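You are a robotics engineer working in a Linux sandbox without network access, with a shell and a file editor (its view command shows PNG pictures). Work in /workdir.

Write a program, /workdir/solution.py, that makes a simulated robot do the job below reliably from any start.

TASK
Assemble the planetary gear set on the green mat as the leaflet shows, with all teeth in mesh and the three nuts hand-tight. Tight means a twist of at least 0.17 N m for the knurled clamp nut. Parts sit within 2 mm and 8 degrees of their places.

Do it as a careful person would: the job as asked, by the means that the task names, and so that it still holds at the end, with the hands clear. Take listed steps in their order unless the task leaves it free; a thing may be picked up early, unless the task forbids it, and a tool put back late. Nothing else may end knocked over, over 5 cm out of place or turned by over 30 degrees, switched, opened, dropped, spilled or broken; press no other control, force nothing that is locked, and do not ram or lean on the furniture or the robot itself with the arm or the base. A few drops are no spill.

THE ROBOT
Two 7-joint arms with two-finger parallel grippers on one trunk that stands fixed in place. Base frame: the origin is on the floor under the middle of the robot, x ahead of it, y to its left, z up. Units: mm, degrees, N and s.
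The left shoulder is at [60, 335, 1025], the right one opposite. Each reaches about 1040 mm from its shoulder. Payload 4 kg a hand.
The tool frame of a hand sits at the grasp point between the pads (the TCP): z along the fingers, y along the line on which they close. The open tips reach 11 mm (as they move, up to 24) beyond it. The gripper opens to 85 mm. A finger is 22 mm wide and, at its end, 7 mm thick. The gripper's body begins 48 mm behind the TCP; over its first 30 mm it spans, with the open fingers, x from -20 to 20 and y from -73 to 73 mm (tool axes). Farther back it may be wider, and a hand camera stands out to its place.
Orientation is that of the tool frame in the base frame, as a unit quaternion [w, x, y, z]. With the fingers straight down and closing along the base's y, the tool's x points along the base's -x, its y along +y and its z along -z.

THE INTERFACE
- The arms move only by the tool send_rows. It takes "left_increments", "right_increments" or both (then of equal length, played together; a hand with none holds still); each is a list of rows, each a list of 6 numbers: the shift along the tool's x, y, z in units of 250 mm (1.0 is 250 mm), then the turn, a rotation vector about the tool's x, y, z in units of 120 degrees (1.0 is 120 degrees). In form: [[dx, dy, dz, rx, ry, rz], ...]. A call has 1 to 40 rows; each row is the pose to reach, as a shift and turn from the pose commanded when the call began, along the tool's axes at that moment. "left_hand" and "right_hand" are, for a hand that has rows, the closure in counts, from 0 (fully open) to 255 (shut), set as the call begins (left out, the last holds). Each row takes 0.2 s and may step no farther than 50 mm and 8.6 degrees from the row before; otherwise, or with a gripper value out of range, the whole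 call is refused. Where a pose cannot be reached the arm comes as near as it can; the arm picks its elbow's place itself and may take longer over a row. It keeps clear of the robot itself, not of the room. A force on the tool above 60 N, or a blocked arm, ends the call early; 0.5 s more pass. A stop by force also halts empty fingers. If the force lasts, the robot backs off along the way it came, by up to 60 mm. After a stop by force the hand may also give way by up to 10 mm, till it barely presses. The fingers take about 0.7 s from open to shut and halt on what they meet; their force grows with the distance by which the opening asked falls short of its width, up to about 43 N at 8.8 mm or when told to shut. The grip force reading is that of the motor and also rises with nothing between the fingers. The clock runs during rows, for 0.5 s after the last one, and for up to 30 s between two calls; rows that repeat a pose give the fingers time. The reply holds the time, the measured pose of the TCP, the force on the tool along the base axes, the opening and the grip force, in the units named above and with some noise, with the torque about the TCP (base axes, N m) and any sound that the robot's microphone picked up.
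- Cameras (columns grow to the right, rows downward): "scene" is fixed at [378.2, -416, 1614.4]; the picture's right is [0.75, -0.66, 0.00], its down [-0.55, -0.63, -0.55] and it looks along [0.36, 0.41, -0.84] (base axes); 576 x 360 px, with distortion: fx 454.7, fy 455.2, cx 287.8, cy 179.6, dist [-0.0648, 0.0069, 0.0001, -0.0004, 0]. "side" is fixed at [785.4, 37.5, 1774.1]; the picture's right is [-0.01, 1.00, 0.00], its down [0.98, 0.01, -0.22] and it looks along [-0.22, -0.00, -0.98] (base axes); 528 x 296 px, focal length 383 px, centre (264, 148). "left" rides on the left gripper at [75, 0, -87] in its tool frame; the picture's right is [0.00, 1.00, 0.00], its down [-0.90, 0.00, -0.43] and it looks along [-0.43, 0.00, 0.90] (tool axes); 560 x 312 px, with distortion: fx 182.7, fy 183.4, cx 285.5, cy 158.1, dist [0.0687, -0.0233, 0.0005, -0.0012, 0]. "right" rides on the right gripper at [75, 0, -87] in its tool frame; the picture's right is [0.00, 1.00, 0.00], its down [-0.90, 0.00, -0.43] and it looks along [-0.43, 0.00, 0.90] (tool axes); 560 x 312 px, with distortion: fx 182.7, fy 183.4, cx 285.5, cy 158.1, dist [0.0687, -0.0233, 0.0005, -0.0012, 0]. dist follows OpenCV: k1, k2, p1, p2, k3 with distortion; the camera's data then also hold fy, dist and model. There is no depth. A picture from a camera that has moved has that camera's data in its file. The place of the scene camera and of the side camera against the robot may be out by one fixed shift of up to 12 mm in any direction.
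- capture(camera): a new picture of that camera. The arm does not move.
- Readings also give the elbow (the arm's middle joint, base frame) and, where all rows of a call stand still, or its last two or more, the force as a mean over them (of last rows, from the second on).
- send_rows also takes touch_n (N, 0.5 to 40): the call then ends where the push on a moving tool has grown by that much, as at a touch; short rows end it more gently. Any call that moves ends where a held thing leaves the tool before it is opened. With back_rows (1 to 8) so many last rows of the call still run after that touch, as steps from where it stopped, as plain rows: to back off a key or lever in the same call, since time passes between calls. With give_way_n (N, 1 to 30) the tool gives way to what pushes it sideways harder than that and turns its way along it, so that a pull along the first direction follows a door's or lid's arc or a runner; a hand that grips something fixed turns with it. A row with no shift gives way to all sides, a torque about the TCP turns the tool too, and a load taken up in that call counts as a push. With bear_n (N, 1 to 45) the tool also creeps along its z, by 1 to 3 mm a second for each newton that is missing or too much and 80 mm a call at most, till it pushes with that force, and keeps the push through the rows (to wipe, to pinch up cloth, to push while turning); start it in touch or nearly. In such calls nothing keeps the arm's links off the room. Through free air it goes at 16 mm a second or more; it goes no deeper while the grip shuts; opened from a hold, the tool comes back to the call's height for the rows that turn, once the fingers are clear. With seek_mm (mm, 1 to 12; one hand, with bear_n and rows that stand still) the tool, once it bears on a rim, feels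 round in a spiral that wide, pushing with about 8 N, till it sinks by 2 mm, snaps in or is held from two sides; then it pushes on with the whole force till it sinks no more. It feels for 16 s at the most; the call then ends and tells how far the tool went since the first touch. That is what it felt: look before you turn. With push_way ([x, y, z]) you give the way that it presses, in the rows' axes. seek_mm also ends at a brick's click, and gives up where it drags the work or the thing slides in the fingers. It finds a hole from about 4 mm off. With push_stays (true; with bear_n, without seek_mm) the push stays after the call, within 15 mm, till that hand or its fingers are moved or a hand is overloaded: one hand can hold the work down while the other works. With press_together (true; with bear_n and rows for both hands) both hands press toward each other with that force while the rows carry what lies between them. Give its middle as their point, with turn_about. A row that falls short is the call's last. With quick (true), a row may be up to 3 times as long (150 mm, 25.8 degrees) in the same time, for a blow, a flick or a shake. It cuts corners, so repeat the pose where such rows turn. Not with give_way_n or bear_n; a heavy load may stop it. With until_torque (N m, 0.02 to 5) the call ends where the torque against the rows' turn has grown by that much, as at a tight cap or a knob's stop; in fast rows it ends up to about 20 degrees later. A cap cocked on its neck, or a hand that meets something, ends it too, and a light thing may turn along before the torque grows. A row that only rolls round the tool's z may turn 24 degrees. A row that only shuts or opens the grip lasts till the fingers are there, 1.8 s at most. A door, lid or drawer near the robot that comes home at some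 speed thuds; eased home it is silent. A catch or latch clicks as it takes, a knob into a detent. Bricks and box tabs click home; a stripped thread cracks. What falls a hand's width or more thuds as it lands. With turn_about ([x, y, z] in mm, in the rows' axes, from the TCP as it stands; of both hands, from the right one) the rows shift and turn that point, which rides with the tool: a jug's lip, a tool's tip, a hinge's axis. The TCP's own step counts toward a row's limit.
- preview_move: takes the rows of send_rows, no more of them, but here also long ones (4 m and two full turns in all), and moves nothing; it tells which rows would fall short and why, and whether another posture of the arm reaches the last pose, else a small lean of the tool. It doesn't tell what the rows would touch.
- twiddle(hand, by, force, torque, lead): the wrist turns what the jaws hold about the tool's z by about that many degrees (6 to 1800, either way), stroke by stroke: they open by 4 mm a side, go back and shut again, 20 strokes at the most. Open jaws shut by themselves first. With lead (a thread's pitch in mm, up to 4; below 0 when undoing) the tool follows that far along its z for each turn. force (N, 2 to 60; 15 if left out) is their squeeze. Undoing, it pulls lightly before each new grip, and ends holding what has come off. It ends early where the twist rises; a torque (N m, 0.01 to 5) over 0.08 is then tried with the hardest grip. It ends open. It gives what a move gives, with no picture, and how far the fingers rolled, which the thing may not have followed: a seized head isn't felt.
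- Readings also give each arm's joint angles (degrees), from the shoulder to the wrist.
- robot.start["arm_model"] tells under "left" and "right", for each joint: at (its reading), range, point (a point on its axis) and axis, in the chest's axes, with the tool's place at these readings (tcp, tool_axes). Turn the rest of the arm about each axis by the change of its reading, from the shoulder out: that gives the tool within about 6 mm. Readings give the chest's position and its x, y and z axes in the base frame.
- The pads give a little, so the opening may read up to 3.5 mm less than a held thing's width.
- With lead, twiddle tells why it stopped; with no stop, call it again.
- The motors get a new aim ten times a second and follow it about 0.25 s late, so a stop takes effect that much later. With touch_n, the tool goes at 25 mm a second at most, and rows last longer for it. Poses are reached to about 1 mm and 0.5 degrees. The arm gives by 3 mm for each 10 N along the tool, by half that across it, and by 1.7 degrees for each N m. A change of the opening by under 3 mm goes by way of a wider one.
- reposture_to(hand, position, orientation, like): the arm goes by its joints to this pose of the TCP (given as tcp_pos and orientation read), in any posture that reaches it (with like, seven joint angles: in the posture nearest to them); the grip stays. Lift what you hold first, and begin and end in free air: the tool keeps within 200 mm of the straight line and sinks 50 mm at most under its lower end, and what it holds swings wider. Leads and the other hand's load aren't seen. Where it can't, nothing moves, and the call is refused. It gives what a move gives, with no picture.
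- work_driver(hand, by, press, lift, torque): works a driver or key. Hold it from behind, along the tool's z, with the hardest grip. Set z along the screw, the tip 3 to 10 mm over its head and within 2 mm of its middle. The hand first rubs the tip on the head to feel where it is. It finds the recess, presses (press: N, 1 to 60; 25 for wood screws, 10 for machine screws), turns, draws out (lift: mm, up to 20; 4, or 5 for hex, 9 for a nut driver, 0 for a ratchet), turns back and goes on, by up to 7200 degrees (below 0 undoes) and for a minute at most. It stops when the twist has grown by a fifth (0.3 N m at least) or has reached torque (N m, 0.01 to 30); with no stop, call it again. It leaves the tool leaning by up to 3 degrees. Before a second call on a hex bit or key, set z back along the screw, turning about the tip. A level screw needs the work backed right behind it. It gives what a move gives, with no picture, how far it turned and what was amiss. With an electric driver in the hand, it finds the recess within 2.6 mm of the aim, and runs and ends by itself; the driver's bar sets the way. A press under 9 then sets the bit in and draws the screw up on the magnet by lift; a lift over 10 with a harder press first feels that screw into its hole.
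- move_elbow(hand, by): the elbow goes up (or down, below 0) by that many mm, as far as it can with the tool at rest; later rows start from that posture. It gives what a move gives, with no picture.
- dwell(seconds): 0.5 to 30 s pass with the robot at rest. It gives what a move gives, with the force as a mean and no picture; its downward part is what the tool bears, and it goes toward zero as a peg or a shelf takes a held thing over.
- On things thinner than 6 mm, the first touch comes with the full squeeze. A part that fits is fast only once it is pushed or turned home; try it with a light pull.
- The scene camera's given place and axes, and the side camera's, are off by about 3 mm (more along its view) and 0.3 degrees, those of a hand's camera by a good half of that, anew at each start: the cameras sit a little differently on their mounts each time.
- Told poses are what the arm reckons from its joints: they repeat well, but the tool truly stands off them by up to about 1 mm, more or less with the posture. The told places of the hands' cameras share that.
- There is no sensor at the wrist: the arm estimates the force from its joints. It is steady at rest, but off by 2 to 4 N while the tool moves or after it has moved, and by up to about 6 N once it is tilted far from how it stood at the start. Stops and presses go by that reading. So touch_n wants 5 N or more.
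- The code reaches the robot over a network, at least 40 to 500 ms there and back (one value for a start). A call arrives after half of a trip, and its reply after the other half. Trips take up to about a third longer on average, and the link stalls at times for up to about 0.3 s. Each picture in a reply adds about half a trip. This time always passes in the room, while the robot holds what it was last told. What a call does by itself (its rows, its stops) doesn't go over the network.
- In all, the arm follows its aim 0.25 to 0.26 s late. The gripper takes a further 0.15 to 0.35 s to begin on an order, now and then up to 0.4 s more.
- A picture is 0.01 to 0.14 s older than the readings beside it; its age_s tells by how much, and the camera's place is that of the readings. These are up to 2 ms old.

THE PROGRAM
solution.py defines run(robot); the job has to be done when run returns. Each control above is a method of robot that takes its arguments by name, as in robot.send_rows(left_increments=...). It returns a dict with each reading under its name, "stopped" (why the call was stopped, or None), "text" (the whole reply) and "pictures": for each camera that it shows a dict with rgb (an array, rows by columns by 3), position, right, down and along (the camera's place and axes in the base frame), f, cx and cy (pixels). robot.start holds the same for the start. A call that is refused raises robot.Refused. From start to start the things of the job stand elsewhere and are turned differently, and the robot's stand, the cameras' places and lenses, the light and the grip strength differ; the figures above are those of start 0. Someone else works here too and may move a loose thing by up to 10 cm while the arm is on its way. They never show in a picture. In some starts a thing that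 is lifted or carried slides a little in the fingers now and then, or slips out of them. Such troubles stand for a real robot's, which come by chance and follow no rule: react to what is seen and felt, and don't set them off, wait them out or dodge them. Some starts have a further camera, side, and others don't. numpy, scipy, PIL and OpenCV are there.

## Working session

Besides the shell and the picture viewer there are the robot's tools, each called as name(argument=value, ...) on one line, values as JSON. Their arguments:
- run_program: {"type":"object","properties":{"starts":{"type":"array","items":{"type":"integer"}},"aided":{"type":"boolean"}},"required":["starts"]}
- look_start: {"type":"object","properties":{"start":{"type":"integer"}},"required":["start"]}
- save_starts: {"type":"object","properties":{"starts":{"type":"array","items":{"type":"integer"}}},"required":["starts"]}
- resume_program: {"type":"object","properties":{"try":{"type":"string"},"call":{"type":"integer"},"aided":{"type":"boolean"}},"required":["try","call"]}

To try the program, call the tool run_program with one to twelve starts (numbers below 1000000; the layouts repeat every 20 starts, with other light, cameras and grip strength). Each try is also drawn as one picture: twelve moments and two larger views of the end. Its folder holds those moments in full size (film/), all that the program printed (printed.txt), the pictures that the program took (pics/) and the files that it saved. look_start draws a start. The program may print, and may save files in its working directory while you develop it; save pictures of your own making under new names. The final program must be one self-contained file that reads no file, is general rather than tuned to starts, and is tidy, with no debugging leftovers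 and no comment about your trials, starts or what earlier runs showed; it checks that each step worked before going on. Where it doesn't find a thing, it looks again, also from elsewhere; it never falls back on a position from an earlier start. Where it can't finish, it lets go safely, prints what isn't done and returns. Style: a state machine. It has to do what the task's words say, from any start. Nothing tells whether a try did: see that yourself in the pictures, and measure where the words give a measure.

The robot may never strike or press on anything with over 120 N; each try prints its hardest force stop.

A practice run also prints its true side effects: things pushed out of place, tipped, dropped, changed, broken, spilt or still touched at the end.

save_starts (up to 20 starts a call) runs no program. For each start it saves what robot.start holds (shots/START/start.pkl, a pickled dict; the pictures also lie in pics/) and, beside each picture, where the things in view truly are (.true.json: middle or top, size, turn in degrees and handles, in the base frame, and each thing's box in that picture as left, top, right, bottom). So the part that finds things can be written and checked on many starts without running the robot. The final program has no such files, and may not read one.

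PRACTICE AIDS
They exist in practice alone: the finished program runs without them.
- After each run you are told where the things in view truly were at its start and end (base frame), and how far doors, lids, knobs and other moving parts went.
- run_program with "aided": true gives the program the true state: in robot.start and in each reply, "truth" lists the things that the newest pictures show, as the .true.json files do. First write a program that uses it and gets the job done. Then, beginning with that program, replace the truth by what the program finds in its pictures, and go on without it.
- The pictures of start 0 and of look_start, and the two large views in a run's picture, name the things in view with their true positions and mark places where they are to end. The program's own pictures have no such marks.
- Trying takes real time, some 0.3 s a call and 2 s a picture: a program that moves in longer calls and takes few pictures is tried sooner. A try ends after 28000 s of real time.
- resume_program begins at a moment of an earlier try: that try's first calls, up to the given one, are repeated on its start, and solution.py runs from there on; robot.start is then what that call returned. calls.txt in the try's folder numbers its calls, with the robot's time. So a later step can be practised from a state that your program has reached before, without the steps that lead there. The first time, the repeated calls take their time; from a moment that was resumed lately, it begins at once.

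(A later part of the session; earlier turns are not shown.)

run_program(starts=[1,4,10,11], aided=true)

```text
start 1: the program ran to its end; ended at 1767 s after 679 calls; force stops 0; side effects: none; picture: runs/021_start1/film.png
truly, at the start (base frame, mm): toothed ring gear middle [620.0, 225.0, 737.0], turned -128.0 degrees; planet pin middle [645.0, -95.0, 755.0], turned 137.0 degrees; bronze planet bush middle [606.0, -184.0, 742.0], turned -132.0 degrees; planet gear middle [662.0, -198.0, 742.0], turned 89.0 degrees; planet pin middle [695.0, -95.0, 755.0], turned -13.0 degrees; bronze planet bush middle [544.0, -199.0, 742.0], turned 104.0 degrees; planet gear middle [720.0, -277.0, 742.0], turned 3.0 degrees; planet pin middle [745.0, -95.0, 755.0], turned 85.0 degrees; bronze planet bush middle [563.0, -12.0, 742.0], turned -150.0 degrees; planet gear middle [801.0, -134.0, 742.0], turned 158.0 degrees; sun gear shaft middle [568.0, 386.0, 757.0], turned 49.0 degrees; carrier top plate middle [764.0, 232.0, 739.0], turned -170.0 degrees; sun shaft bearing middle [781.0, -217.0, 736.0], turned -137.0 degrees; knurled clamp nut middle [713.0, 397.0, 743.0], turned 9.0 degrees; knurled clamp nut middle [652.0, 359.0, 743.0], turned 34.0 degrees; knurled clamp nut middle [742.0, 347.0, 743.0], turned 21.0 degrees
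truly, at the end (base frame, mm): toothed ring gear middle [705.0, 40.0, 771.0], turned -129.0 degrees; planet pin middle [688.0, 11.0, 775.0], turned 152.0 degrees; planet gear middle [688.0, 70.0, 776.0], turned 107.0 degrees; planet pin middle [739.0, 40.0, 775.0], turned -14.0 degrees; bronze planet bush middle [739.0, 40.0, 776.0], turned 134.0 degrees; planet gear middle [739.0, 40.0, 776.0], turned 37.0 degrees; planet pin middle [689.0, 69.0, 775.0], turned 100.0 degrees; bronze planet bush middle [688.0, 70.0, 776.0], turned -135.0 degrees; planet gear middle [688.0, 11.0, 776.0], turned 133.0 degrees; sun gear shaft middle [706.0, 40.0, 791.0], turned 44.0 degrees; carrier top plate middle [707.0, 42.0, 798.0], turned 150.0 degrees; sun shaft bearing middle [705.0, 40.0, 808.0], turned -107.0 degrees; knurled clamp nut middle [725.0, 75.0, 808.0], turned 16.0 degrees; knurled clamp nut middle [665.0, 40.0, 808.0], turned 35.0 degrees; knurled clamp nut middle [725.0, 5.0, 808.0], turned 23.0 degrees; yellow port plug middle [585.0, -410.0, 738.0], turned -90.0 degrees
 yaw -108.0  
667 t1740 15 l press/push/travel tcp [-1.   0.2 59.2] F [2.1 0.2 0.1] Tz -0.01 w 20.4 att [-25.   1.] true [0.9 0.4 7.4] tilt 0 yaw -108.0  
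668 t1741 15 l press/push/settle tcp [-0.5 -0.1 53.6] F [ 1.1  0.6 -0.4] Tz 0.03 w 20.4 att [-25.   1.] true [0.9 0.4 7.4] tilt 0 yaw -108.0  
669 t1742 15 l press/push/settle tcp [-0.6 -0.2 52.4] F [1.2 0.7 0. ] Tz -0.03 w 20.4 att [-25.   1.] true [0.9 0.4 7.4] tilt 0 yaw -108.0  
670 t1745 15 l press/push tcp [ 0.2 -0.7 44.7] F [1.1 1.6 1.7] Tz 0.06 w 19.9 att [-25.   1.] true [ 1.9 -0.6  7.4] tilt 0 yaw -108.0 STOP 
671 t1749 15 l press/push tcp [ 0.5 -0.6 44.6] F [0.4 2.  4.9] Tz 0.07 w 20.4 att [-25.   1.] true [ 0.9 -0.6  7.4] tilt 0 yaw -108.0  
672 t1750 15 l press/push tcp [-0.1  0.2 70.3] F [ 1.8  0.7 -1.5] Tz -0.07 w 20.4 att [-25.   1.] true [0.9 0.4 7.4] tilt 0 yaw -107.0  
673 t1752 15 l press/push/travel tcp [-1.1  0.4 59.4] F [ 2.4  0.2 -0.7] Tz -0.07 w 20.4 att [-25.   1.] true [0.9 0.4 7.4] tilt 0 yaw -107.0  
674 t1753 15 l press/push/settle tcp [ 0.6 -0.2 53.3] F [2.1 0.3 0.4] Tz 0.04 w 20.4 att [-25.   1.] true [0.9 0.4 7.4] tilt 0 yaw -107.0  
675 t1754 15 l press/push/settle tcp [-0.5  0.3 52.3] F [ 2.8  0.4 -0.8] Tz -0.02 w 20.4 att [-25.   1.] true [0.9 0.4 7.4] tilt 0 yaw -107.0  
676 t1758 15 l press/push tcp [-0.4  0.3 44.5] F [1.5 0.9 0.5] Tz 0.05 w 20.4 att [-25.   1.] true [ 0.9 -0.6  7.4] tilt 0 yaw -107.0 STOP 
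677 t1761 15 l press/push tcp [-0.   0.1 44.5] F [1.  0.9 3.8] Tz 0.00 w 19.9 att [-25.   1.] true [ 1.9 -0.6  7.4] tilt 0 yaw -107.0  
678 t1763 15 l press/push tcp [-0.4  0.3 70. ] F [ 2.3  0.7 -1.8] Tz -0.15 w 20.4 att [-25.   1.] true [0.9 0.4 7.4] tilt 0 yaw -107.0  
bearing: it does not go home
Not done: bearing
679 t1767 15 l give_up/park/travel tcp [-223.9  361.   166.3] F [ 3.2 -0.2 -0.6] Tz -0.10 w 85.3 att [-25.   1.] true [0.9 0.4 7.4] tilt 0 yaw -107.0  
END 15

start 4: the program ran to its end; ended at 1452 s after 574 calls; force stops 0; side effects: none; picture: runs/021_start4/film.png
truly, at the start (base frame, mm): toothed ring gear middle [620.0, 225.0, 737.0], turned -128.0 degrees; planet pin middle [645.0, -95.0, 755.0], turned 137.0 degrees; bronze planet bush middle [599.0, -39.0, 742.0], turned -129.0 degrees; planet gear middle [669.0, -173.0, 742.0], turned 80.0 degrees; planet pin middle [695.0, -95.0, 755.0], turned -13.0 degrees; bronze planet bush middle [588.0, -172.0, 742.0], turned 118.0 degrees; planet gear middle [648.0, -305.0, 742.0], turned -15.0 degrees; planet pin middle [745.0, -95.0, 755.0], turned 85.0 degrees; bronze planet bush middle [541.0, 3.0, 742.0], turned 174.0 degrees; planet gear middle [806.0, -183.0, 742.0], turned 154.0 degrees; sun gear shaft middle [585.0, 354.0, 757.0], turned 60.0 degrees; carrier top plate middle [766.0, 208.0, 739.0], turned -164.0 degrees; sun shaft bearing middle [775.0, -257.0, 736.0], turned -148.0 degrees; knurled clamp nut middle [759.0, 391.0, 743.0], turned 18.0 degrees; knurled clamp nut middle [664.0, 347.0, 743.0], turned 5.0 degrees; knurled clamp nut middle [712.0, 352.0, 743.0], turned -12.0 degrees
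truly, at the end (base frame, mm): toothed ring gear middle [705.0, 39.0, 771.0], turned -129.0 degrees; planet gear middle [688.0, 70.0, 776.0], turned 108.0 degrees; planet pin middle [739.0, 40.0, 775.0], turned -13.0 degrees; bronze planet bush middle [688.0, 69.0, 776.0], turned 133.0 degrees; planet gear middle [739.0, 40.0, 776.0], turned -36.0 degrees; planet gear middle [689.0, 11.0, 776.0], turned 132.0 degrees; sun gear shaft middle [706.0, 40.0, 791.0], turned 45.0 degrees; carrier top plate middle [707.0, 42.0, 798.0], turned 150.0 degrees; sun shaft bearing middle [775.0, -257.0, 736.0], turned -148.0 degrees; knurled clamp nut middle [665.0, 40.0, 808.0], turned 23.0 degrees; knurled clamp nut middle [764.0, 149.0, 742.0], turned -55.0 degrees; knurled clamp nut middle [725.0, 75.0, 808.0], turned -2.0 degrees; yellow port plug middle [585.0, -410.0, 738.0], turned -90.0 degrees; bronze thrust ring middle [579.0, 479.0, 734.0], turned -36.0 degrees; yellow port plug middle [595.0, -500.0, 738.0], turned -90.0 degrees; brass synchro ring middle [578.0, 570.0, 734.0], turned 44.0 degrees
SE'), ('planet pin', 863, 325, 0.22, 'FALSE')]
544 t1381 14 l approach/travel tcp [129.2 302.   -4.5] F [-1.9 -2.  -2.3] Tz 0.27 w 47.2 att [ 0. 25.] true [ 38.7 143.4 -66.4] tilt 90 yaw -55.0  
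   spot clamp nut {} []
clamp nut: it is no longer where it was seen
546 t1382 14 l recover/rest tcp [129.  301.9  -3.1] F [-1.9 -2.2 -1.1] Tz 0.19 w 47.2 att [15. 22.] true [ 38.7 143.4 -66.4] tilt 90 yaw -55.0  
547 t1384 14 l recover/set_fingers tcp [129.1 301.9  -3.1] F [-1.9 -2.2 -1.5] Tz 0.19 w 47.2 att [15. 22.] true [ 38.7 143.4 -66.4] tilt 90 yaw -55.0  
548 t1385 14 l recover tcp [129.7 302.   27.2] F [-3.2 -1.2 -1.7] Tz -0.05 w 47.2 att [15. 22.] true [ 38.7 143.4 -66.4] tilt 90 yaw -55.0  
STOCK [('planet pin', 866, 262, 0.39, 'FALSE'), ('planet pin', 759, 156, 0.32, 'FALSE'), ('planet pin', 876, 270, 0.31, 'FALSE'), ('planet pin', 857, 331, 0.29, 'FALSE'), ('planet pin', 854, 320, 0.29, 'FALSE'), ('planet pin', 923, 337, 0.27, 'FALSE'), ('sun shaft', 752, 125, 0.26, 'FALSE'), ('planet pin', 876, 318, 0.26, 'FALSE'), ('planet gear', 468, 310, 0.24, 'FALSE'), ('planet pin', 501, 206, 0.22, 'FALSE')]
561 t1418 14 l search/use/park/travel tcp [-245.5  393.6  164.9] F [-2.  -1.8  1.1] Tz 0.08 w 85.1 att [ 0. 25.] true [-60.3  34.4  -0.4] tilt 0 yaw 23.0  
STOCK [('bearing', 773, -256, 0.68, ''), ('planet pin', 862, 15, 0.57, 'FALSE'), ('planet pin', 649, -88, 0.52, 'FALSE'), ('planet pin', 693, -88, 0.5, 'FALSE'), ('planet pin', 749, -87, 0.47, 'FALSE'), ('planet pin', 630, -87, 0.47, 'FALSE'), ('planet pin', 735, -88, 0.41, 'FALSE'), ('planet pin', 705, -87, 0.38, 'FALSE'), ('planet gear', 891, 28, 0.3, 'FALSE'), ('sun shaft', 768, -32, 0.25, 'FALSE')]
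clamp nut: none is in sight
Not done: clamp nut, bearing
574 t1451 14 r give_up/park/travel tcp [-246.1 -405.2  165.4] F [-0.8  0.9 -0.5] Tz -0.02 w 84.8 att [ 0. 25.] true [-59.6  34.6   0.1] tilt 0 yaw 23.0  
END 14

start 10: the program ran to its end; ended at 292 s after 154 calls; force stops 0; side effects: none; picture: runs/021_start10/film.png
truly, at the start (base frame, mm): toothed ring gear middle [620.0, 225.0, 737.0], turned -128.0 degrees; planet pin middle [645.0, -95.0, 755.0], turned 137.0 degrees; bronze planet bush middle [593.0, -211.0, 742.0], turned -97.0 degrees; planet gear middle [673.0, -154.0, 742.0], turned 59.0 degrees; planet pin middle [695.0, -95.0, 755.0], turned -13.0 degrees; bronze planet bush middle [677.0, -323.0, 742.0], turned 105.0 degrees; planet gear middle [692.0, -242.0, 742.0], turned 36.0 degrees; planet pin middle [745.0, -95.0, 755.0], turned 85.0 degrees; bronze planet bush middle [583.0, -119.0, 742.0], turned -148.0 degrees; planet gear middle [779.0, -154.0, 742.0], turned 176.0 degrees; sun gear shaft middle [641.0, 393.0, 757.0], turned 79.0 degrees; carrier top plate middle [766.0, 208.0, 739.0], turned -164.0 degrees; sun shaft bearing middle [757.0, -233.0, 736.0], turned -160.0 degrees; knurled clamp nut middle [571.0, 340.0, 743.0], turned -4.0 degrees; knurled clamp nut middle [718.0, 359.0, 743.0], turned -19.0 degrees; knurled clamp nut middle [747.0, 303.0, 743.0], turned 4.0 degrees
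truly, at the end (base frame, mm): toothed ring gear middle [705.0, 40.0, 771.0], turned -129.0 degrees; planet pin middle [645.0, -95.0, 755.0], turned 137.0 degrees; bronze planet bush middle [593.0, -211.0, 742.0], turned -97.0 degrees; planet gear middle [673.0, -154.0, 742.0], turned 59.0 degrees; planet pin middle [730.0, 38.0, 770.0], turned 91.0 degrees; bronze planet bush middle [677.0, -323.0, 742.0], turned 105.0 degrees; planet gear middle [692.0, -242.0, 742.0], turned 36.0 degrees; planet pin middle [745.0, -95.0, 755.0], turned 85.0 degrees; bronze planet bush middle [583.0, -119.0, 742.0], turned -148.0 degrees; planet gear middle [779.0, -154.0, 742.0], turned 176.0 degrees; sun gear shaft middle [641.0, 393.0, 757.0], turned 79.0 degrees; carrier top plate middle [766.0, 208.0, 739.0], turned -164.0 degrees; sun shaft bearing middle [757.0, -233.0, 736.0], turned -160.0 degrees; knurled clamp nut middle [571.0, 340.0, 743.0], turned -4.0 degrees; knurled clamp nut middle [718.0, 359.0, 743.0], turned -19.0 degrees; knurled clamp nut middle [747.0, 303.0, 743.0], turned 4.0 degrees
0.6 -0.  57.8] F [-0.9  0.  -0.2] Tz 0.22 w 19.6 att [ 0. 22.] true [-8.5 -2.5 -5.3] tilt 90 yaw 91.0  
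140 t276 1 r release/let_go tcp [ 1.1  0.6 88. ] F [-1.   0.7  0. ] Tz 0.08 w 19.6 att [ 0. 22.] true [-8.5 -2.5 -5.3] tilt 90 yaw 91.0  
141 t277 1 r inspect tcp [-64.5  -0.4 109.7] F [-0.7  0.8 -1.1] Tz 0.01 w 85.1 att [ 0. 22.] true [-8.5 -2.5 -5.3] tilt 90 yaw 91.0  
   spot planet pin {'placed': True} []
143 t279 1 r inspect tcp [-123.7    0.1  110.3] F [-1.9  0.8  0. ] Tz 0.07 w 85.1 att [ 0. 22.] true [-8.5 -2.5 -5.3] tilt 90 yaw 91.0  
   spot planet pin {'placed': True} []
145 t280 1 r inspect tcp [-83.3  49.5 109.3] F [-2.3  0.2  1.6] Tz 0.01 w 85.1 att [ 0. 35.] true [-8.5 -2.5 -5.3] tilt 90 yaw 91.0  
   spot planet pin {'placed': True} []
147 t282 1 r inspect tcp [-83.2 -50.6 109.8] F [-1.7  1.3  2.2] Tz 0.01 w 85.1 att [ 0. 30.] true [-8.5 -2.5 -5.3] tilt 90 yaw 91.0  
   spot planet pin {'placed': True} []
149 t284 1 r inspect tcp [-23.4  -0.6 109.5] F [-1.4 -0.7  2.2] Tz 0.24 w 85.1 att [ 0. 30.] true [-8.5 -2.5 -5.3] tilt 90 yaw 91.0  
   spot planet pin {'placed': True} []
planet pin: it does not show in its place
151 t285 1 r recover/rest tcp [-23.2  -0.4 110.4] F [-1.  -0.5  2.2] Tz 0.13 w 85.1 att [ 0. 22.] true [-8.5 -2.5 -5.3] tilt 90 yaw 91.0  
152 t286 1 r recover/set_fingers tcp [-23.2  -0.4 110.3] F [-1.  -0.2  2.3] Tz 0.09 w 85.1 att [ 0. 22.] true [-8.5 -2.5 -5.3] tilt 90 yaw 91.0  
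153 t288 1 r recover tcp [-23.8  -0.4 140.1] F [-1.4  1.3  0.1] Tz 0.06 w 85.1 att [ 0. 22.] true [-8.5 -2.5 -5.3] tilt 90 yaw 91.0  
Not done: planet pin, planet pin, planet pin, bush, bush, bush, planet gear, planet gear, planet gear, sun shaft, top plate, clamp nut, clamp nut, clamp nut, bearing
154 t292 1 r give_up/park/travel tcp [-258.2 -440.4  205.5] F [-1.5  1.   0.3] Tz -0.01 w 85.1 att [ 0. 22.] true [ -93.5 -135.5  -20.3] tilt 0 yaw 137.0  
END 1

start 11: the program ran to its end; ended at 381 s after 197 calls; force stops 0; side effects: none; picture: runs/021_start11/film.png
truly, at the start (base frame, mm): toothed ring gear middle [620.0, 225.0, 737.0], turned -128.0 degrees; planet pin middle [645.0, -95.0, 755.0], turned 137.0 degrees; bronze planet bush middle [586.0, -182.0, 742.0], turned -118.0 degrees; planet gear middle [669.0, -175.0, 742.0], turned 21.0 degrees; planet pin middle [695.0, -95.0, 755.0], turned -13.0 degrees; bronze planet bush middle [555.0, -246.0, 742.0], turned 114.0 degrees; planet gear middle [712.0, -268.0, 742.0], turned -38.0 degrees; planet pin middle [745.0, -95.0, 755.0], turned 85.0 degrees; bronze planet bush middle [571.0, -67.0, 742.0], turned -146.0 degrees; planet gear middle [755.0, -155.0, 742.0], turned 149.0 degrees; sun gear shaft middle [577.0, 383.0, 757.0], turned 31.0 degrees; carrier top plate middle [759.0, 202.0, 739.0], turned 179.0 degrees; sun shaft bearing middle [844.0, -285.0, 736.0], turned 162.0 degrees; knurled clamp nut middle [698.0, 366.0, 743.0], turned 16.0 degrees; knurled clamp nut middle [727.0, 320.0, 743.0], turned 5.0 degrees; knurled clamp nut middle [776.0, 383.0, 743.0], turned 22.0 degrees
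truly, at the end (base frame, mm): toothed ring gear middle [705.0, 39.0, 771.0], turned -129.0 degrees; planet pin middle [645.0, -95.0, 755.0], turned 137.0 degrees; bronze planet bush middle [586.0, -182.0, 742.0], turned -118.0 degrees; planet gear middle [669.0, -175.0, 742.0], turned 21.0 degrees; planet pin middle [726.0, 37.0, 770.0], turned -91.0 degrees; bronze planet bush middle [555.0, -246.0, 742.0], turned 114.0 degrees; planet gear middle [712.0, -268.0, 742.0], turned -38.0 degrees; planet pin middle [745.0, -95.0, 755.0], turned 85.0 degrees; bronze planet bush middle [571.0, -67.0, 742.0], turned -146.0 degrees; planet gear middle [755.0, -155.0, 742.0], turned 149.0 degrees; sun gear shaft middle [577.0, 383.0, 757.0], turned 31.0 degrees; carrier top plate middle [759.0, 202.0, 739.0], turned 179.0 degrees; sun shaft bearing middle [844.0, -285.0, 736.0], turned 162.0 degrees; knurled clamp nut middle [698.0, 366.0, 743.0], turned 16.0 degrees; knurled clamp nut middle [727.0, 320.0, 743.0], turned 5.0 degrees; knurled clamp nut middle [776.0, 383.0, 743.0], turned 22.0 degrees
11.6  -3.   -4.2] tilt 90 yaw -91.0  
183 t362 1 r release/let_go tcp [-2.2 -2.6 87.8] F [-0.6 -1.7 -1.5] Tz 0.30 w 19.1 att [ 0. 22.] true [-11.6  -3.   -4.2] tilt 90 yaw -91.0  
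184 t364 1 r inspect tcp [-63.8   0.1 109.4] F [ 1.1 -2.   0.4] Tz 0.31 w 85.1 att [ 0. 22.] true [-11.6  -3.   -4.2] tilt 90 yaw -91.0  
   spot planet pin {'placed': True} []
186 t366 1 r inspect tcp [-123.9    0.   109.5] F [ 0.3 -1.9 -0.6] Tz 0.24 w 85.1 att [ 0. 22.] true [-11.6  -3.   -4.2] tilt 90 yaw -91.0  
   spot planet pin {'placed': True} []
188 t368 1 r inspect tcp [-83.4  49.8 109.5] F [-0.8 -1.6  0.5] Tz 0.34 w 85.1 att [ 0. 35.] true [-11.6  -3.   -4.2] tilt 90 yaw -91.0  
   spot planet pin {'placed': True} []
190 t370 1 r inspect tcp [-84.3 -49.7 109.5] F [-0.4 -2.5  0.4] Tz 0.45 w 85.1 att [ 0. 30.] true [-11.6  -3.   -4.2] tilt 90 yaw -91.0  
   spot planet pin {'placed': True} []
192 t372 1 r inspect tcp [-23.9   0.4 109.3] F [-0.4 -2.9 -0.9] Tz 0.26 w 85.1 att [ 0. 30.] true [-11.6  -3.   -4.2] tilt 90 yaw -91.0  
   spot planet pin {'placed': True} [(0.48, array([2.5, 0.5, 0. ]))]
planet pin: it does not show in its place
194 t374 1 r recover/rest tcp [-24.    0.4 109.8] F [-0.5 -3.4 -1. ] Tz 0.28 w 85.1 att [ 0. 22.] true [-11.6  -3.   -4.2] tilt 90 yaw -91.0  
195 t375 1 r recover/set_fingers tcp [-24.    0.4 109.8] F [-0.3 -3.6 -0.9] Tz 0.30 w 85.1 att [-0. 22.] true [-11.6  -3.   -4.2] tilt 90 yaw -91.0  
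196 t377 1 r recover tcp [-23.7   0.1 139.9] F [ 0.4 -2.4 -0.6] Tz 0.24 w 85.1 att [-0. 22.] true [-11.6  -3.   -4.2] tilt 90 yaw -91.0  
Not done: planet pin, planet pin, planet pin, bush, bush, bush, planet gear, planet gear, planet gear, sun shaft, top plate, clamp nut, clamp nut, clamp nut, bearing
197 t381 1 r give_up/park/travel tcp [-257.4 -439.8  207.3] F [-0.2 -1.6  0.5] Tz -0.15 w 85.1 att [-0. 23.] true [ -92.6 -135.   -19.2] tilt 0 yaw 137.0  
END 1
```

```bash
cd /workdir; grep -v '^$' runs/021_start10/printed.txt | cut -c1-200 | awk '$3==1 || /CAL|STOCK|>>|spot/' | head -64
```

```text
CAL [1.05, 0.5, -3.16, -0.03, 0.23, -0.17] [704.7  40.4 764.3   0.2] 0.71
STOCK [('bush', 583, -118, 0.89, ''), ('bush', 592, -210, 0.85, ''), ('planet gear', 778, -153, 0.83, ''), ('planet gear', 672, -153, 0.81, ''), ('bush', 677, -323, 0.8, ''), ('bearing', 757, -232, 0.
CAL [-0.37, -1.27, 0.34, -0.1, 0.07, -0.02] [704.5  41.  763.5  -0.1] 0.7
STOCK [('ring gear', 619, 225, 0.79, ''), ('clamp nut', 746, 303, 0.81, ''), ('clamp nut', 717, 359, 0.8, ''), ('clamp nut', 570, 340, 0.77, ''), ('sun shaft', 640, 393, 0.65, ''), ('planet pin', 797,
   spot ring gear {} [(0.69, array([ 0., -1.,  0.]))]
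   spot ring gear {'placed': True} [(0.5, array([-0.5, -1.5,  0. ]))]
   spot ring gear {'placed': True} [(0.65, array([0.5, 0. , 0. ]))]
89 t196 1 l choose/use/park/travel tcp [-258.   359.5  206. ] F [ 0.6  0.1 -1.7] Tz 0.15 w 85.1 att [ 0. 35.] true [ -93.3 -135.9  -19.5] tilt 0 yaw 137.0  
90 t200 1 r approach/travel tcp [ -45.9 -134.4   57. ] F [-0.7  0.7  0.1] Tz 0.13 w 34.5 att [0. 0.] true [ -43.5 -135.5  -20.3] tilt 0 yaw -13.0  
   spot planet pin {} [(0.58, array([5.5, 0. , 0. ]))]
92 t202 1 r grasp/settle tcp [ -40.5 -135.1   51.9] F [-0.3 -0.4  0.2] Tz 0.13 w 34.5 att [ 0. 22.] true [ -43.5 -135.5  -20.3] tilt 0 yaw -13.0  
93 t203 1 r grasp/settle tcp [ -40.1 -133.7   52.1] F [-1.2  0.  -0.3] Tz 0.08 w 34.5 att [ 0. 22.] true [ -43.5 -135.5  -20.3] tilt 0 yaw -13.0  
94 t204 1 r grasp/settle tcp [ -40.3 -134.9   51.3] F [-0.3  0.4  0.5] Tz 0.05 w 34.5 att [ 0. 22.] true [ -43.5 -135.5  -20.3] tilt 0 yaw -13.0  
95 t206 1 r grasp tcp [ -40.8 -134.7   32.3] F [-0.5  2.3  0.8] Tz -0.03 w 28.3 att [ 0. 22.] true [ -43.5 -135.5  -20.3] tilt 0 yaw -13.0  
96 t206 1 r grasp/settle tcp [ -40.4 -134.6   32.4] F [-0.7  1.8  0.8] Tz -0.05 w 28.3 att [ 0. 22.] true [ -43.5 -135.5  -20.3] tilt 0 yaw -13.0  
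97 t208 1 r grasp/set_fingers tcp [ -39.7 -134.4   32.6] F [-0.9  1.1  1.3] Tz 0.14 w 11.5 att [ 0. 22.] true [ -43.5 -135.5  -20.3] tilt 1 yaw -13.0  
98 t210 1 r grasp held [ -37.8 -135.2    4.8] F [-0.9 -0.1  0.7] Tz 0.16 w 11.5 att [ 0. 22.] true [ -44.5 -135.5    4.7] tilt 1 yaw -13.0 t-e [-6.7 -0.3 -0.1]  
99 t213 1 r carry/travel held [-0.4  0.5 23.2] F [-0.9  0.8  0.6] Tz 0.08 w 11.5 att [ 0. 22.] true [-6.5 -0.5 22.7] tilt 1 yaw -13.0 t-e [-6.  -1.  -0.5]  
100 t214 1 r carry/settle held [ 0.5  0.  16.7] F [-1.6  0.1  0.8] Tz 0.04 w 11.5 att [ 0. 22.] true [-5.5 -0.5 16.7] tilt 1 yaw -13.0 t-e [-5.9 -0.5  0. ]  
101 t215 1 r carry/settle held [ 0.4  0.1 16.7] F [-1.6 -0.4  1. ] Tz 0.15 w 11.5 att [ 0. 22.] true [-5.5 -0.5 16.7] tilt 1 yaw -13.0 t-e [-5.8 -0.6  0. ]  
102 t216 1 r carry/settle held [-0.3 -0.2 17.6] F [-2.6 -0.4  0.8] Tz 0.25 w 11.5 att [ 0. 22.] true [-6.5 -0.5 16.7] tilt 1 yaw -13.0 t-e [-6.1 -0.3 -0.9]  
103 t217 1 r insert/try_fit/settle held [-0.4 -0.2 17.4] F [-2.8  0.1  0.9] Tz 0.22 w 11.5 att [ 0. 22.] true [-6.5 -0.5 16.7] tilt 1 yaw -13.0 t-e [-6.  -0.3 -0.7]  
104 t218 1 r insert/try_fit/settle held [-0.4 -0.2 17.4] F [-2.6  0.   0.7] Tz 0.21 w 11.5 att [ 0. 22.] true [-6.5 -0.5 16.7] tilt 1 yaw -13.0 t-e [-6.  -0.3 -0.7]  
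105 t219 1 r insert/try_fit/settle held [-0.4 -0.2 17.4] F [-2.4  0.   0.9] Tz 0.21 w 11.5 att [ 0. 22.] true [-6.5 -0.5 16.7] tilt 1 yaw -13.0 t-e [-6.  -0.3 -0.7]  
106 t222 1 r insert/try_fit held [1.3 0.5 9.9] F [-0.4  2.2  2.2] Tz 0.03 w 11.5 att [ 0. 22.] true [-5.5 -0.5  9.7] tilt 2 yaw -13.0 t-e [-6.8 -1.  -0.2] STOP 
107 t223 1 r insert/try_fit held [ 0.9  0.4 12.7] F [-0.7  0.7  0.7] Tz -0.03 w 11.5 att [ 1. 22.] true [-5.5 -0.5 12.7] tilt 3 yaw -13.0 t-e [-6.3 -0.9  0.1]  
108 t224 1 r insert/try_fit held [-1.4 -0.1 13.2] F [-0.3  0.7  0.1] Tz 0.03 w 11.5 att [-0. 22.] true [-7.5 -0.5 12.7] tilt 3 yaw -13.0 t-e [-6.1 -0.4 -0.5]  
109 t227 1 r insert/try_fit held [-0.9 -0.3  9.9] F [-1.1  0.3  0.9] Tz 0.10 w 11.5 att [ 0. 22.] true [-7.5 -0.5  9.7] tilt 3 yaw -13.0 t-e [-6.6 -0.2 -0.2] STOP 
110 t228 1 r insert/try_fit held [-1.2 -0.6 12.8] F [-1.8  0.4  0. ] Tz 0.16 w 11.5 att [-0. 22.] true [-8.5 -1.5 12.7] tilt 3 yaw -13.0 t-e [-7.3 -0.9 -0.1]  
111 t229 1 r insert/try_fit held [ 1.6  0.3 13.1] F [-1.5 -0.2  1. ] Tz 0.20 w 11.5 att [ 0. 22.] true [-5.5 -0.5 12.7] tilt 3 yaw -13.0 t-e [-7.1 -0.8 -0.4]  
112 t232 1 r insert/try_fit held [2.9 0.5 9.6] F [-2.  -0.1  2.4] Tz 0.23 w 11.5 att [ 0. 22.] true [-4.5 -0.5  9.7] tilt 5 yaw -12.0 t-e [-7.4 -1.   0.1] STOP 
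113 t233 1 r insert/try_fit held [ 2.2 -0.  12.1] F [-1.4  0.1  0.7] Tz 0.08 w 11.5 att [ 0. 22.] true [-5.5 -0.5 12.7] tilt 6 yaw -13.0 t-e [-7.6 -0.5  0.7]  
114 t234 1 r insert/try_fit held [-0.7 -1.2 13.2] F [-2.1  0.5  0.3] Tz 0.01 w 11.5 att [-0. 22.] true [-8.5 -1.5 13.7] tilt 5 yaw -12.0 t-e [-7.8 -0.3  0.5]  
115 t237 1 r insert/try_fit held [-0.  -1.1  9.8] F [ 0.1 -0.2  1.7] Tz 0.10 w 11.5 att [ 0. 22.] true [-7.5 -1.5  9.7] tilt 7 yaw -12.0 t-e [-7.5 -0.4 -0.1] STOP 
116 t238 1 r insert/try_fit held [-1.4 -1.3 11.7] F [0.9 1.1 0.1] Tz 0.05 w 11.5 att [ 0. 22.] true [-8.5 -1.5 11.7] tilt 7 yaw -12.0 t-e [-7.1 -0.2  0. ]  
117 t240 1 r insert/try_fit held [ 1.3  2.  13.4] F [0.9 0.5 1.1] Tz 0.18 w 11.5 att [ 0. 22.] true [-6.5  1.5 13.7] tilt 7 yaw -12.0 t-e [-7.8 -0.5  0.3]  
118 t241 1 r insert/try_fit/settle held [ 0.4  1.4 13.4] F [0.5 1.  0.8] Tz 0.09 w 11.5 att [ 0. 22.] true [-7.5  0.5 13.7] tilt 7 yaw -12.0 t-e [-7.9 -0.9  0.3]  
119 t242 1 r insert/try_fit/settle held [ 0.5  1.4 12.3] F [-0.5  1.2  1.2] Tz 0.10 w 11.5 att [ 0. 22.] true [-7.5  0.5 12.7] tilt 7 yaw -12.0 t-e [-8.  -0.9  0.4]  
120 t245 1 r insert/try_fit held [4.5 1.3 9.1] F [-0.9  0.5  0.4] Tz 0.05 w 11.5 att [ 0. 22.] true [-4.5  0.5  9.7] tilt 10 yaw -12.0 t-e [-9.  -0.8  0.6] STOP 
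121 t246 1 r insert/try_fit held [ 4.4  1.3 11.4] F [-0.5  1.6 -0.6] Tz 0.10 w 11.5 att [ 1. 22.] true [-4.5  0.5 11.7] tilt 10 yaw -12.0 t-e [-8.9 -0.8  0.3]  
122 t247 1 r insert/try_fit held [-0.3  1.6 12.9] F [-0.3  2.4 -0.6] Tz 0.00 w 11.5 att [ 1. 22.] true [-9.5  1.5 13.7] tilt 10 yaw -12.0 t-e [-9.2 -0.1  0.8]  
123 t248 1 r insert/try_fit/settle held [-1.1  1.5 11.7] F [-0.6  2.2  0.3] Tz 0.02 w 11.5 att [ 0. 22.] true [-9.5  0.5 12.7] tilt 10 yaw -12.0 t-e [-8.4 -1.   1. ]  
124 t249 1 r insert/try_fit/settle held [-0.8  0.6 12.6] F [ 0.3  2.3 -0.2] Tz -0.06 w 11.5 att [ 0. 22.] true [-9.5 -0.5 13.7] tilt 10 yaw -12.0 t-e [-8.7 -1.1  1.1]  
125 t250 1 r insert/try_fit/settle held [-0.2  1.9 11.2] F [0.1 1.7 1.3] Tz -0.06 w 11.5 att [ 0. 22.] true [-8.5  1.5 11.7] tilt 10 yaw -12.0 t-e [-8.3 -0.4  0.5]  
126 t253 1 r insert/try_fit held [1.9 2.1 9.2] F [-0.7  2.2  1.6] Tz 0.05 w 11.5 att [ 0. 22.] true [-8.5  1.5 10.7] tilt 14 yaw -12.0 t-e [-10.4  -0.6   1.5] STOP 
127 t254 1 r insert/try_fit held [ 1.9  2.3 11.9] F [-0.4  1.   0.5] Tz -0.01 w 11.5 att [ 1. 22.] true [-8.5  1.5 12.7] tilt 14 yaw -12.0 t-e [-10.4  -0.8   0.8]  
128 t256 1 r insert/try_fit held [ 1.  -1.3 12. ] F [-0.6  0.4  0.1] Tz 0.17 w 11.5 att [ 1. 22.] true [-8.5 -1.5 13.7] tilt 15 yaw -12.0 t-e [-9.4 -0.2  1.7]  
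129 t259 1 r insert/try_fit held [ 4.9 -0.7  8.2] F [-2.   0.2  1.2] Tz 0.23 w 11.5 att [ 0. 22.] true [-6.5 -1.5  9.7] tilt 19 yaw -12.0 t-e [-11.4  -0.8   1.5] STOP 
130 t260 1 r insert/try_fit held [ 4.9 -1.  11.3] F [-1.7  0.3 -0.8] Tz 0.10 w 11.5 att [ 1. 23.] true [-6.5 -1.5 12.7] tilt 19 yaw -12.0 t-e [-11.4  -0.5   1.4]  
131 t261 1 r insert/try_fit held [-2.4  0.6 10.6] F [-1.  -0.5  0.8] Tz 0.02 w 11.5 att [ 1. 23.] true [-13.5   0.5  12.7] tilt 20 yaw -12.0 t-e [-11.1  -0.1   2.1]  
132 t262 1 r insert/try_fit/settle held [-2.5  0.5 11.6] F [-1.6 -0.4  0.6] Tz 0.07 w 11.5 att [ 0. 22.] true [-13.5  -0.5  13.7] tilt 20 yaw -12.0 t-e [-11.   -1.    2.1]  
133 t263 1 r insert/try_fit/settle held [-3.4  0.3 11.6] F [-1.1  0.   0.6] Tz 0.01 w 11.5 att [ 0. 22.] true [-14.5  -0.5  13.7] tilt 20 yaw -12.0 t-e [-11.1  -0.8   2.1]  
134 t264 1 r insert/try_fit/settle held [-2.9 -0.9 10.2] F [-1.6  0.2  0. ] Tz 0.06 w 11.5 att [ 0. 22.] true [-14.5  -1.5  11.7] tilt 20 yaw -12.0 t-e [-11.6  -0.6   1.5]  
135 t267 1 r insert/try_fit held [ 0.8 -0.   6.9] F [-1.7  1.2  1.4] Tz 0.04 w 11.5 att [ 0. 22.] true [-12.5  -1.5   9.7] tilt 25 yaw -12.0 t-e [-13.3  -1.5   2.8] STOP 
136 t268 1 r insert/try_fit held [ 1.  -0.   9.8] F [-1.4  1.1  0.4] Tz 0.10 w 11.5 att [ 1. 23.] true [-12.5  -0.5  12.7] tilt 25 yaw -12.0 t-e [-13.5  -0.5   2.9]  
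137 t269 1 r insert/try_fit held [ 3.1 -0.2  9.6] F [-1.3  1.8 -0.4] Tz -0.04 w 11.5 att [ 1. 23.] true [-9.5 -0.5 12.7] tilt 26 yaw -12.0 t-e [-12.5  -0.3   3.1]  
138 t272 1 r insert/try_fit held [ 6.3 -0.   5.2] F [0.4 1.4 9.2] Tz 0.16 w 11.5 att [ 0. 22.] true [-7.5 -0.5  8.7] tilt 31 yaw -13.0 t-e [-13.8  -0.5   3.5]  
139 t274 1 r release/let_go tcp [ 0.6 -0.  57.8] F [-0.9  0.  -0.2] Tz 0.22 w 19.6 att [ 0. 22.] true [-8.5 -2.5 -5.3] tilt 90 yaw 91.0  
140 t276 1 r release/let_go tcp [ 1.1  0.6 88. ] F [-1.   0.7  0. ] Tz 0.08 w 19.6 att [ 0. 22.] true [-8.5 -2.5 -5.3] tilt 90 yaw 91.0  
141 t277 1 r inspect tcp [-64.5  -0.4 109.7] F [-0.7  0.8 -1.1] Tz 0.01 w 85.1 att [ 0. 22.] true [-8.5 -2.5 -5.3] tilt 90 yaw 91.0  
   spot planet pin {'placed': True} []
143 t279 1 r inspect tcp [-123.7    0.1  110.3] F [-1.9  0.8  0. ] Tz 0.07 w 85.1 att [ 0. 22.] true [-8.5 -2.5 -5.3] tilt 90 yaw 91.0  
   spot planet pin {'placed': True} []
145 t280 1 r inspect tcp [-83.3  49.5 109.3] F [-2.3  0.2  1.6] Tz 0.01 w 85.1 att [ 0. 35.] true [-8.5 -2.5 -5.3] tilt 90 yaw 91.0  
```

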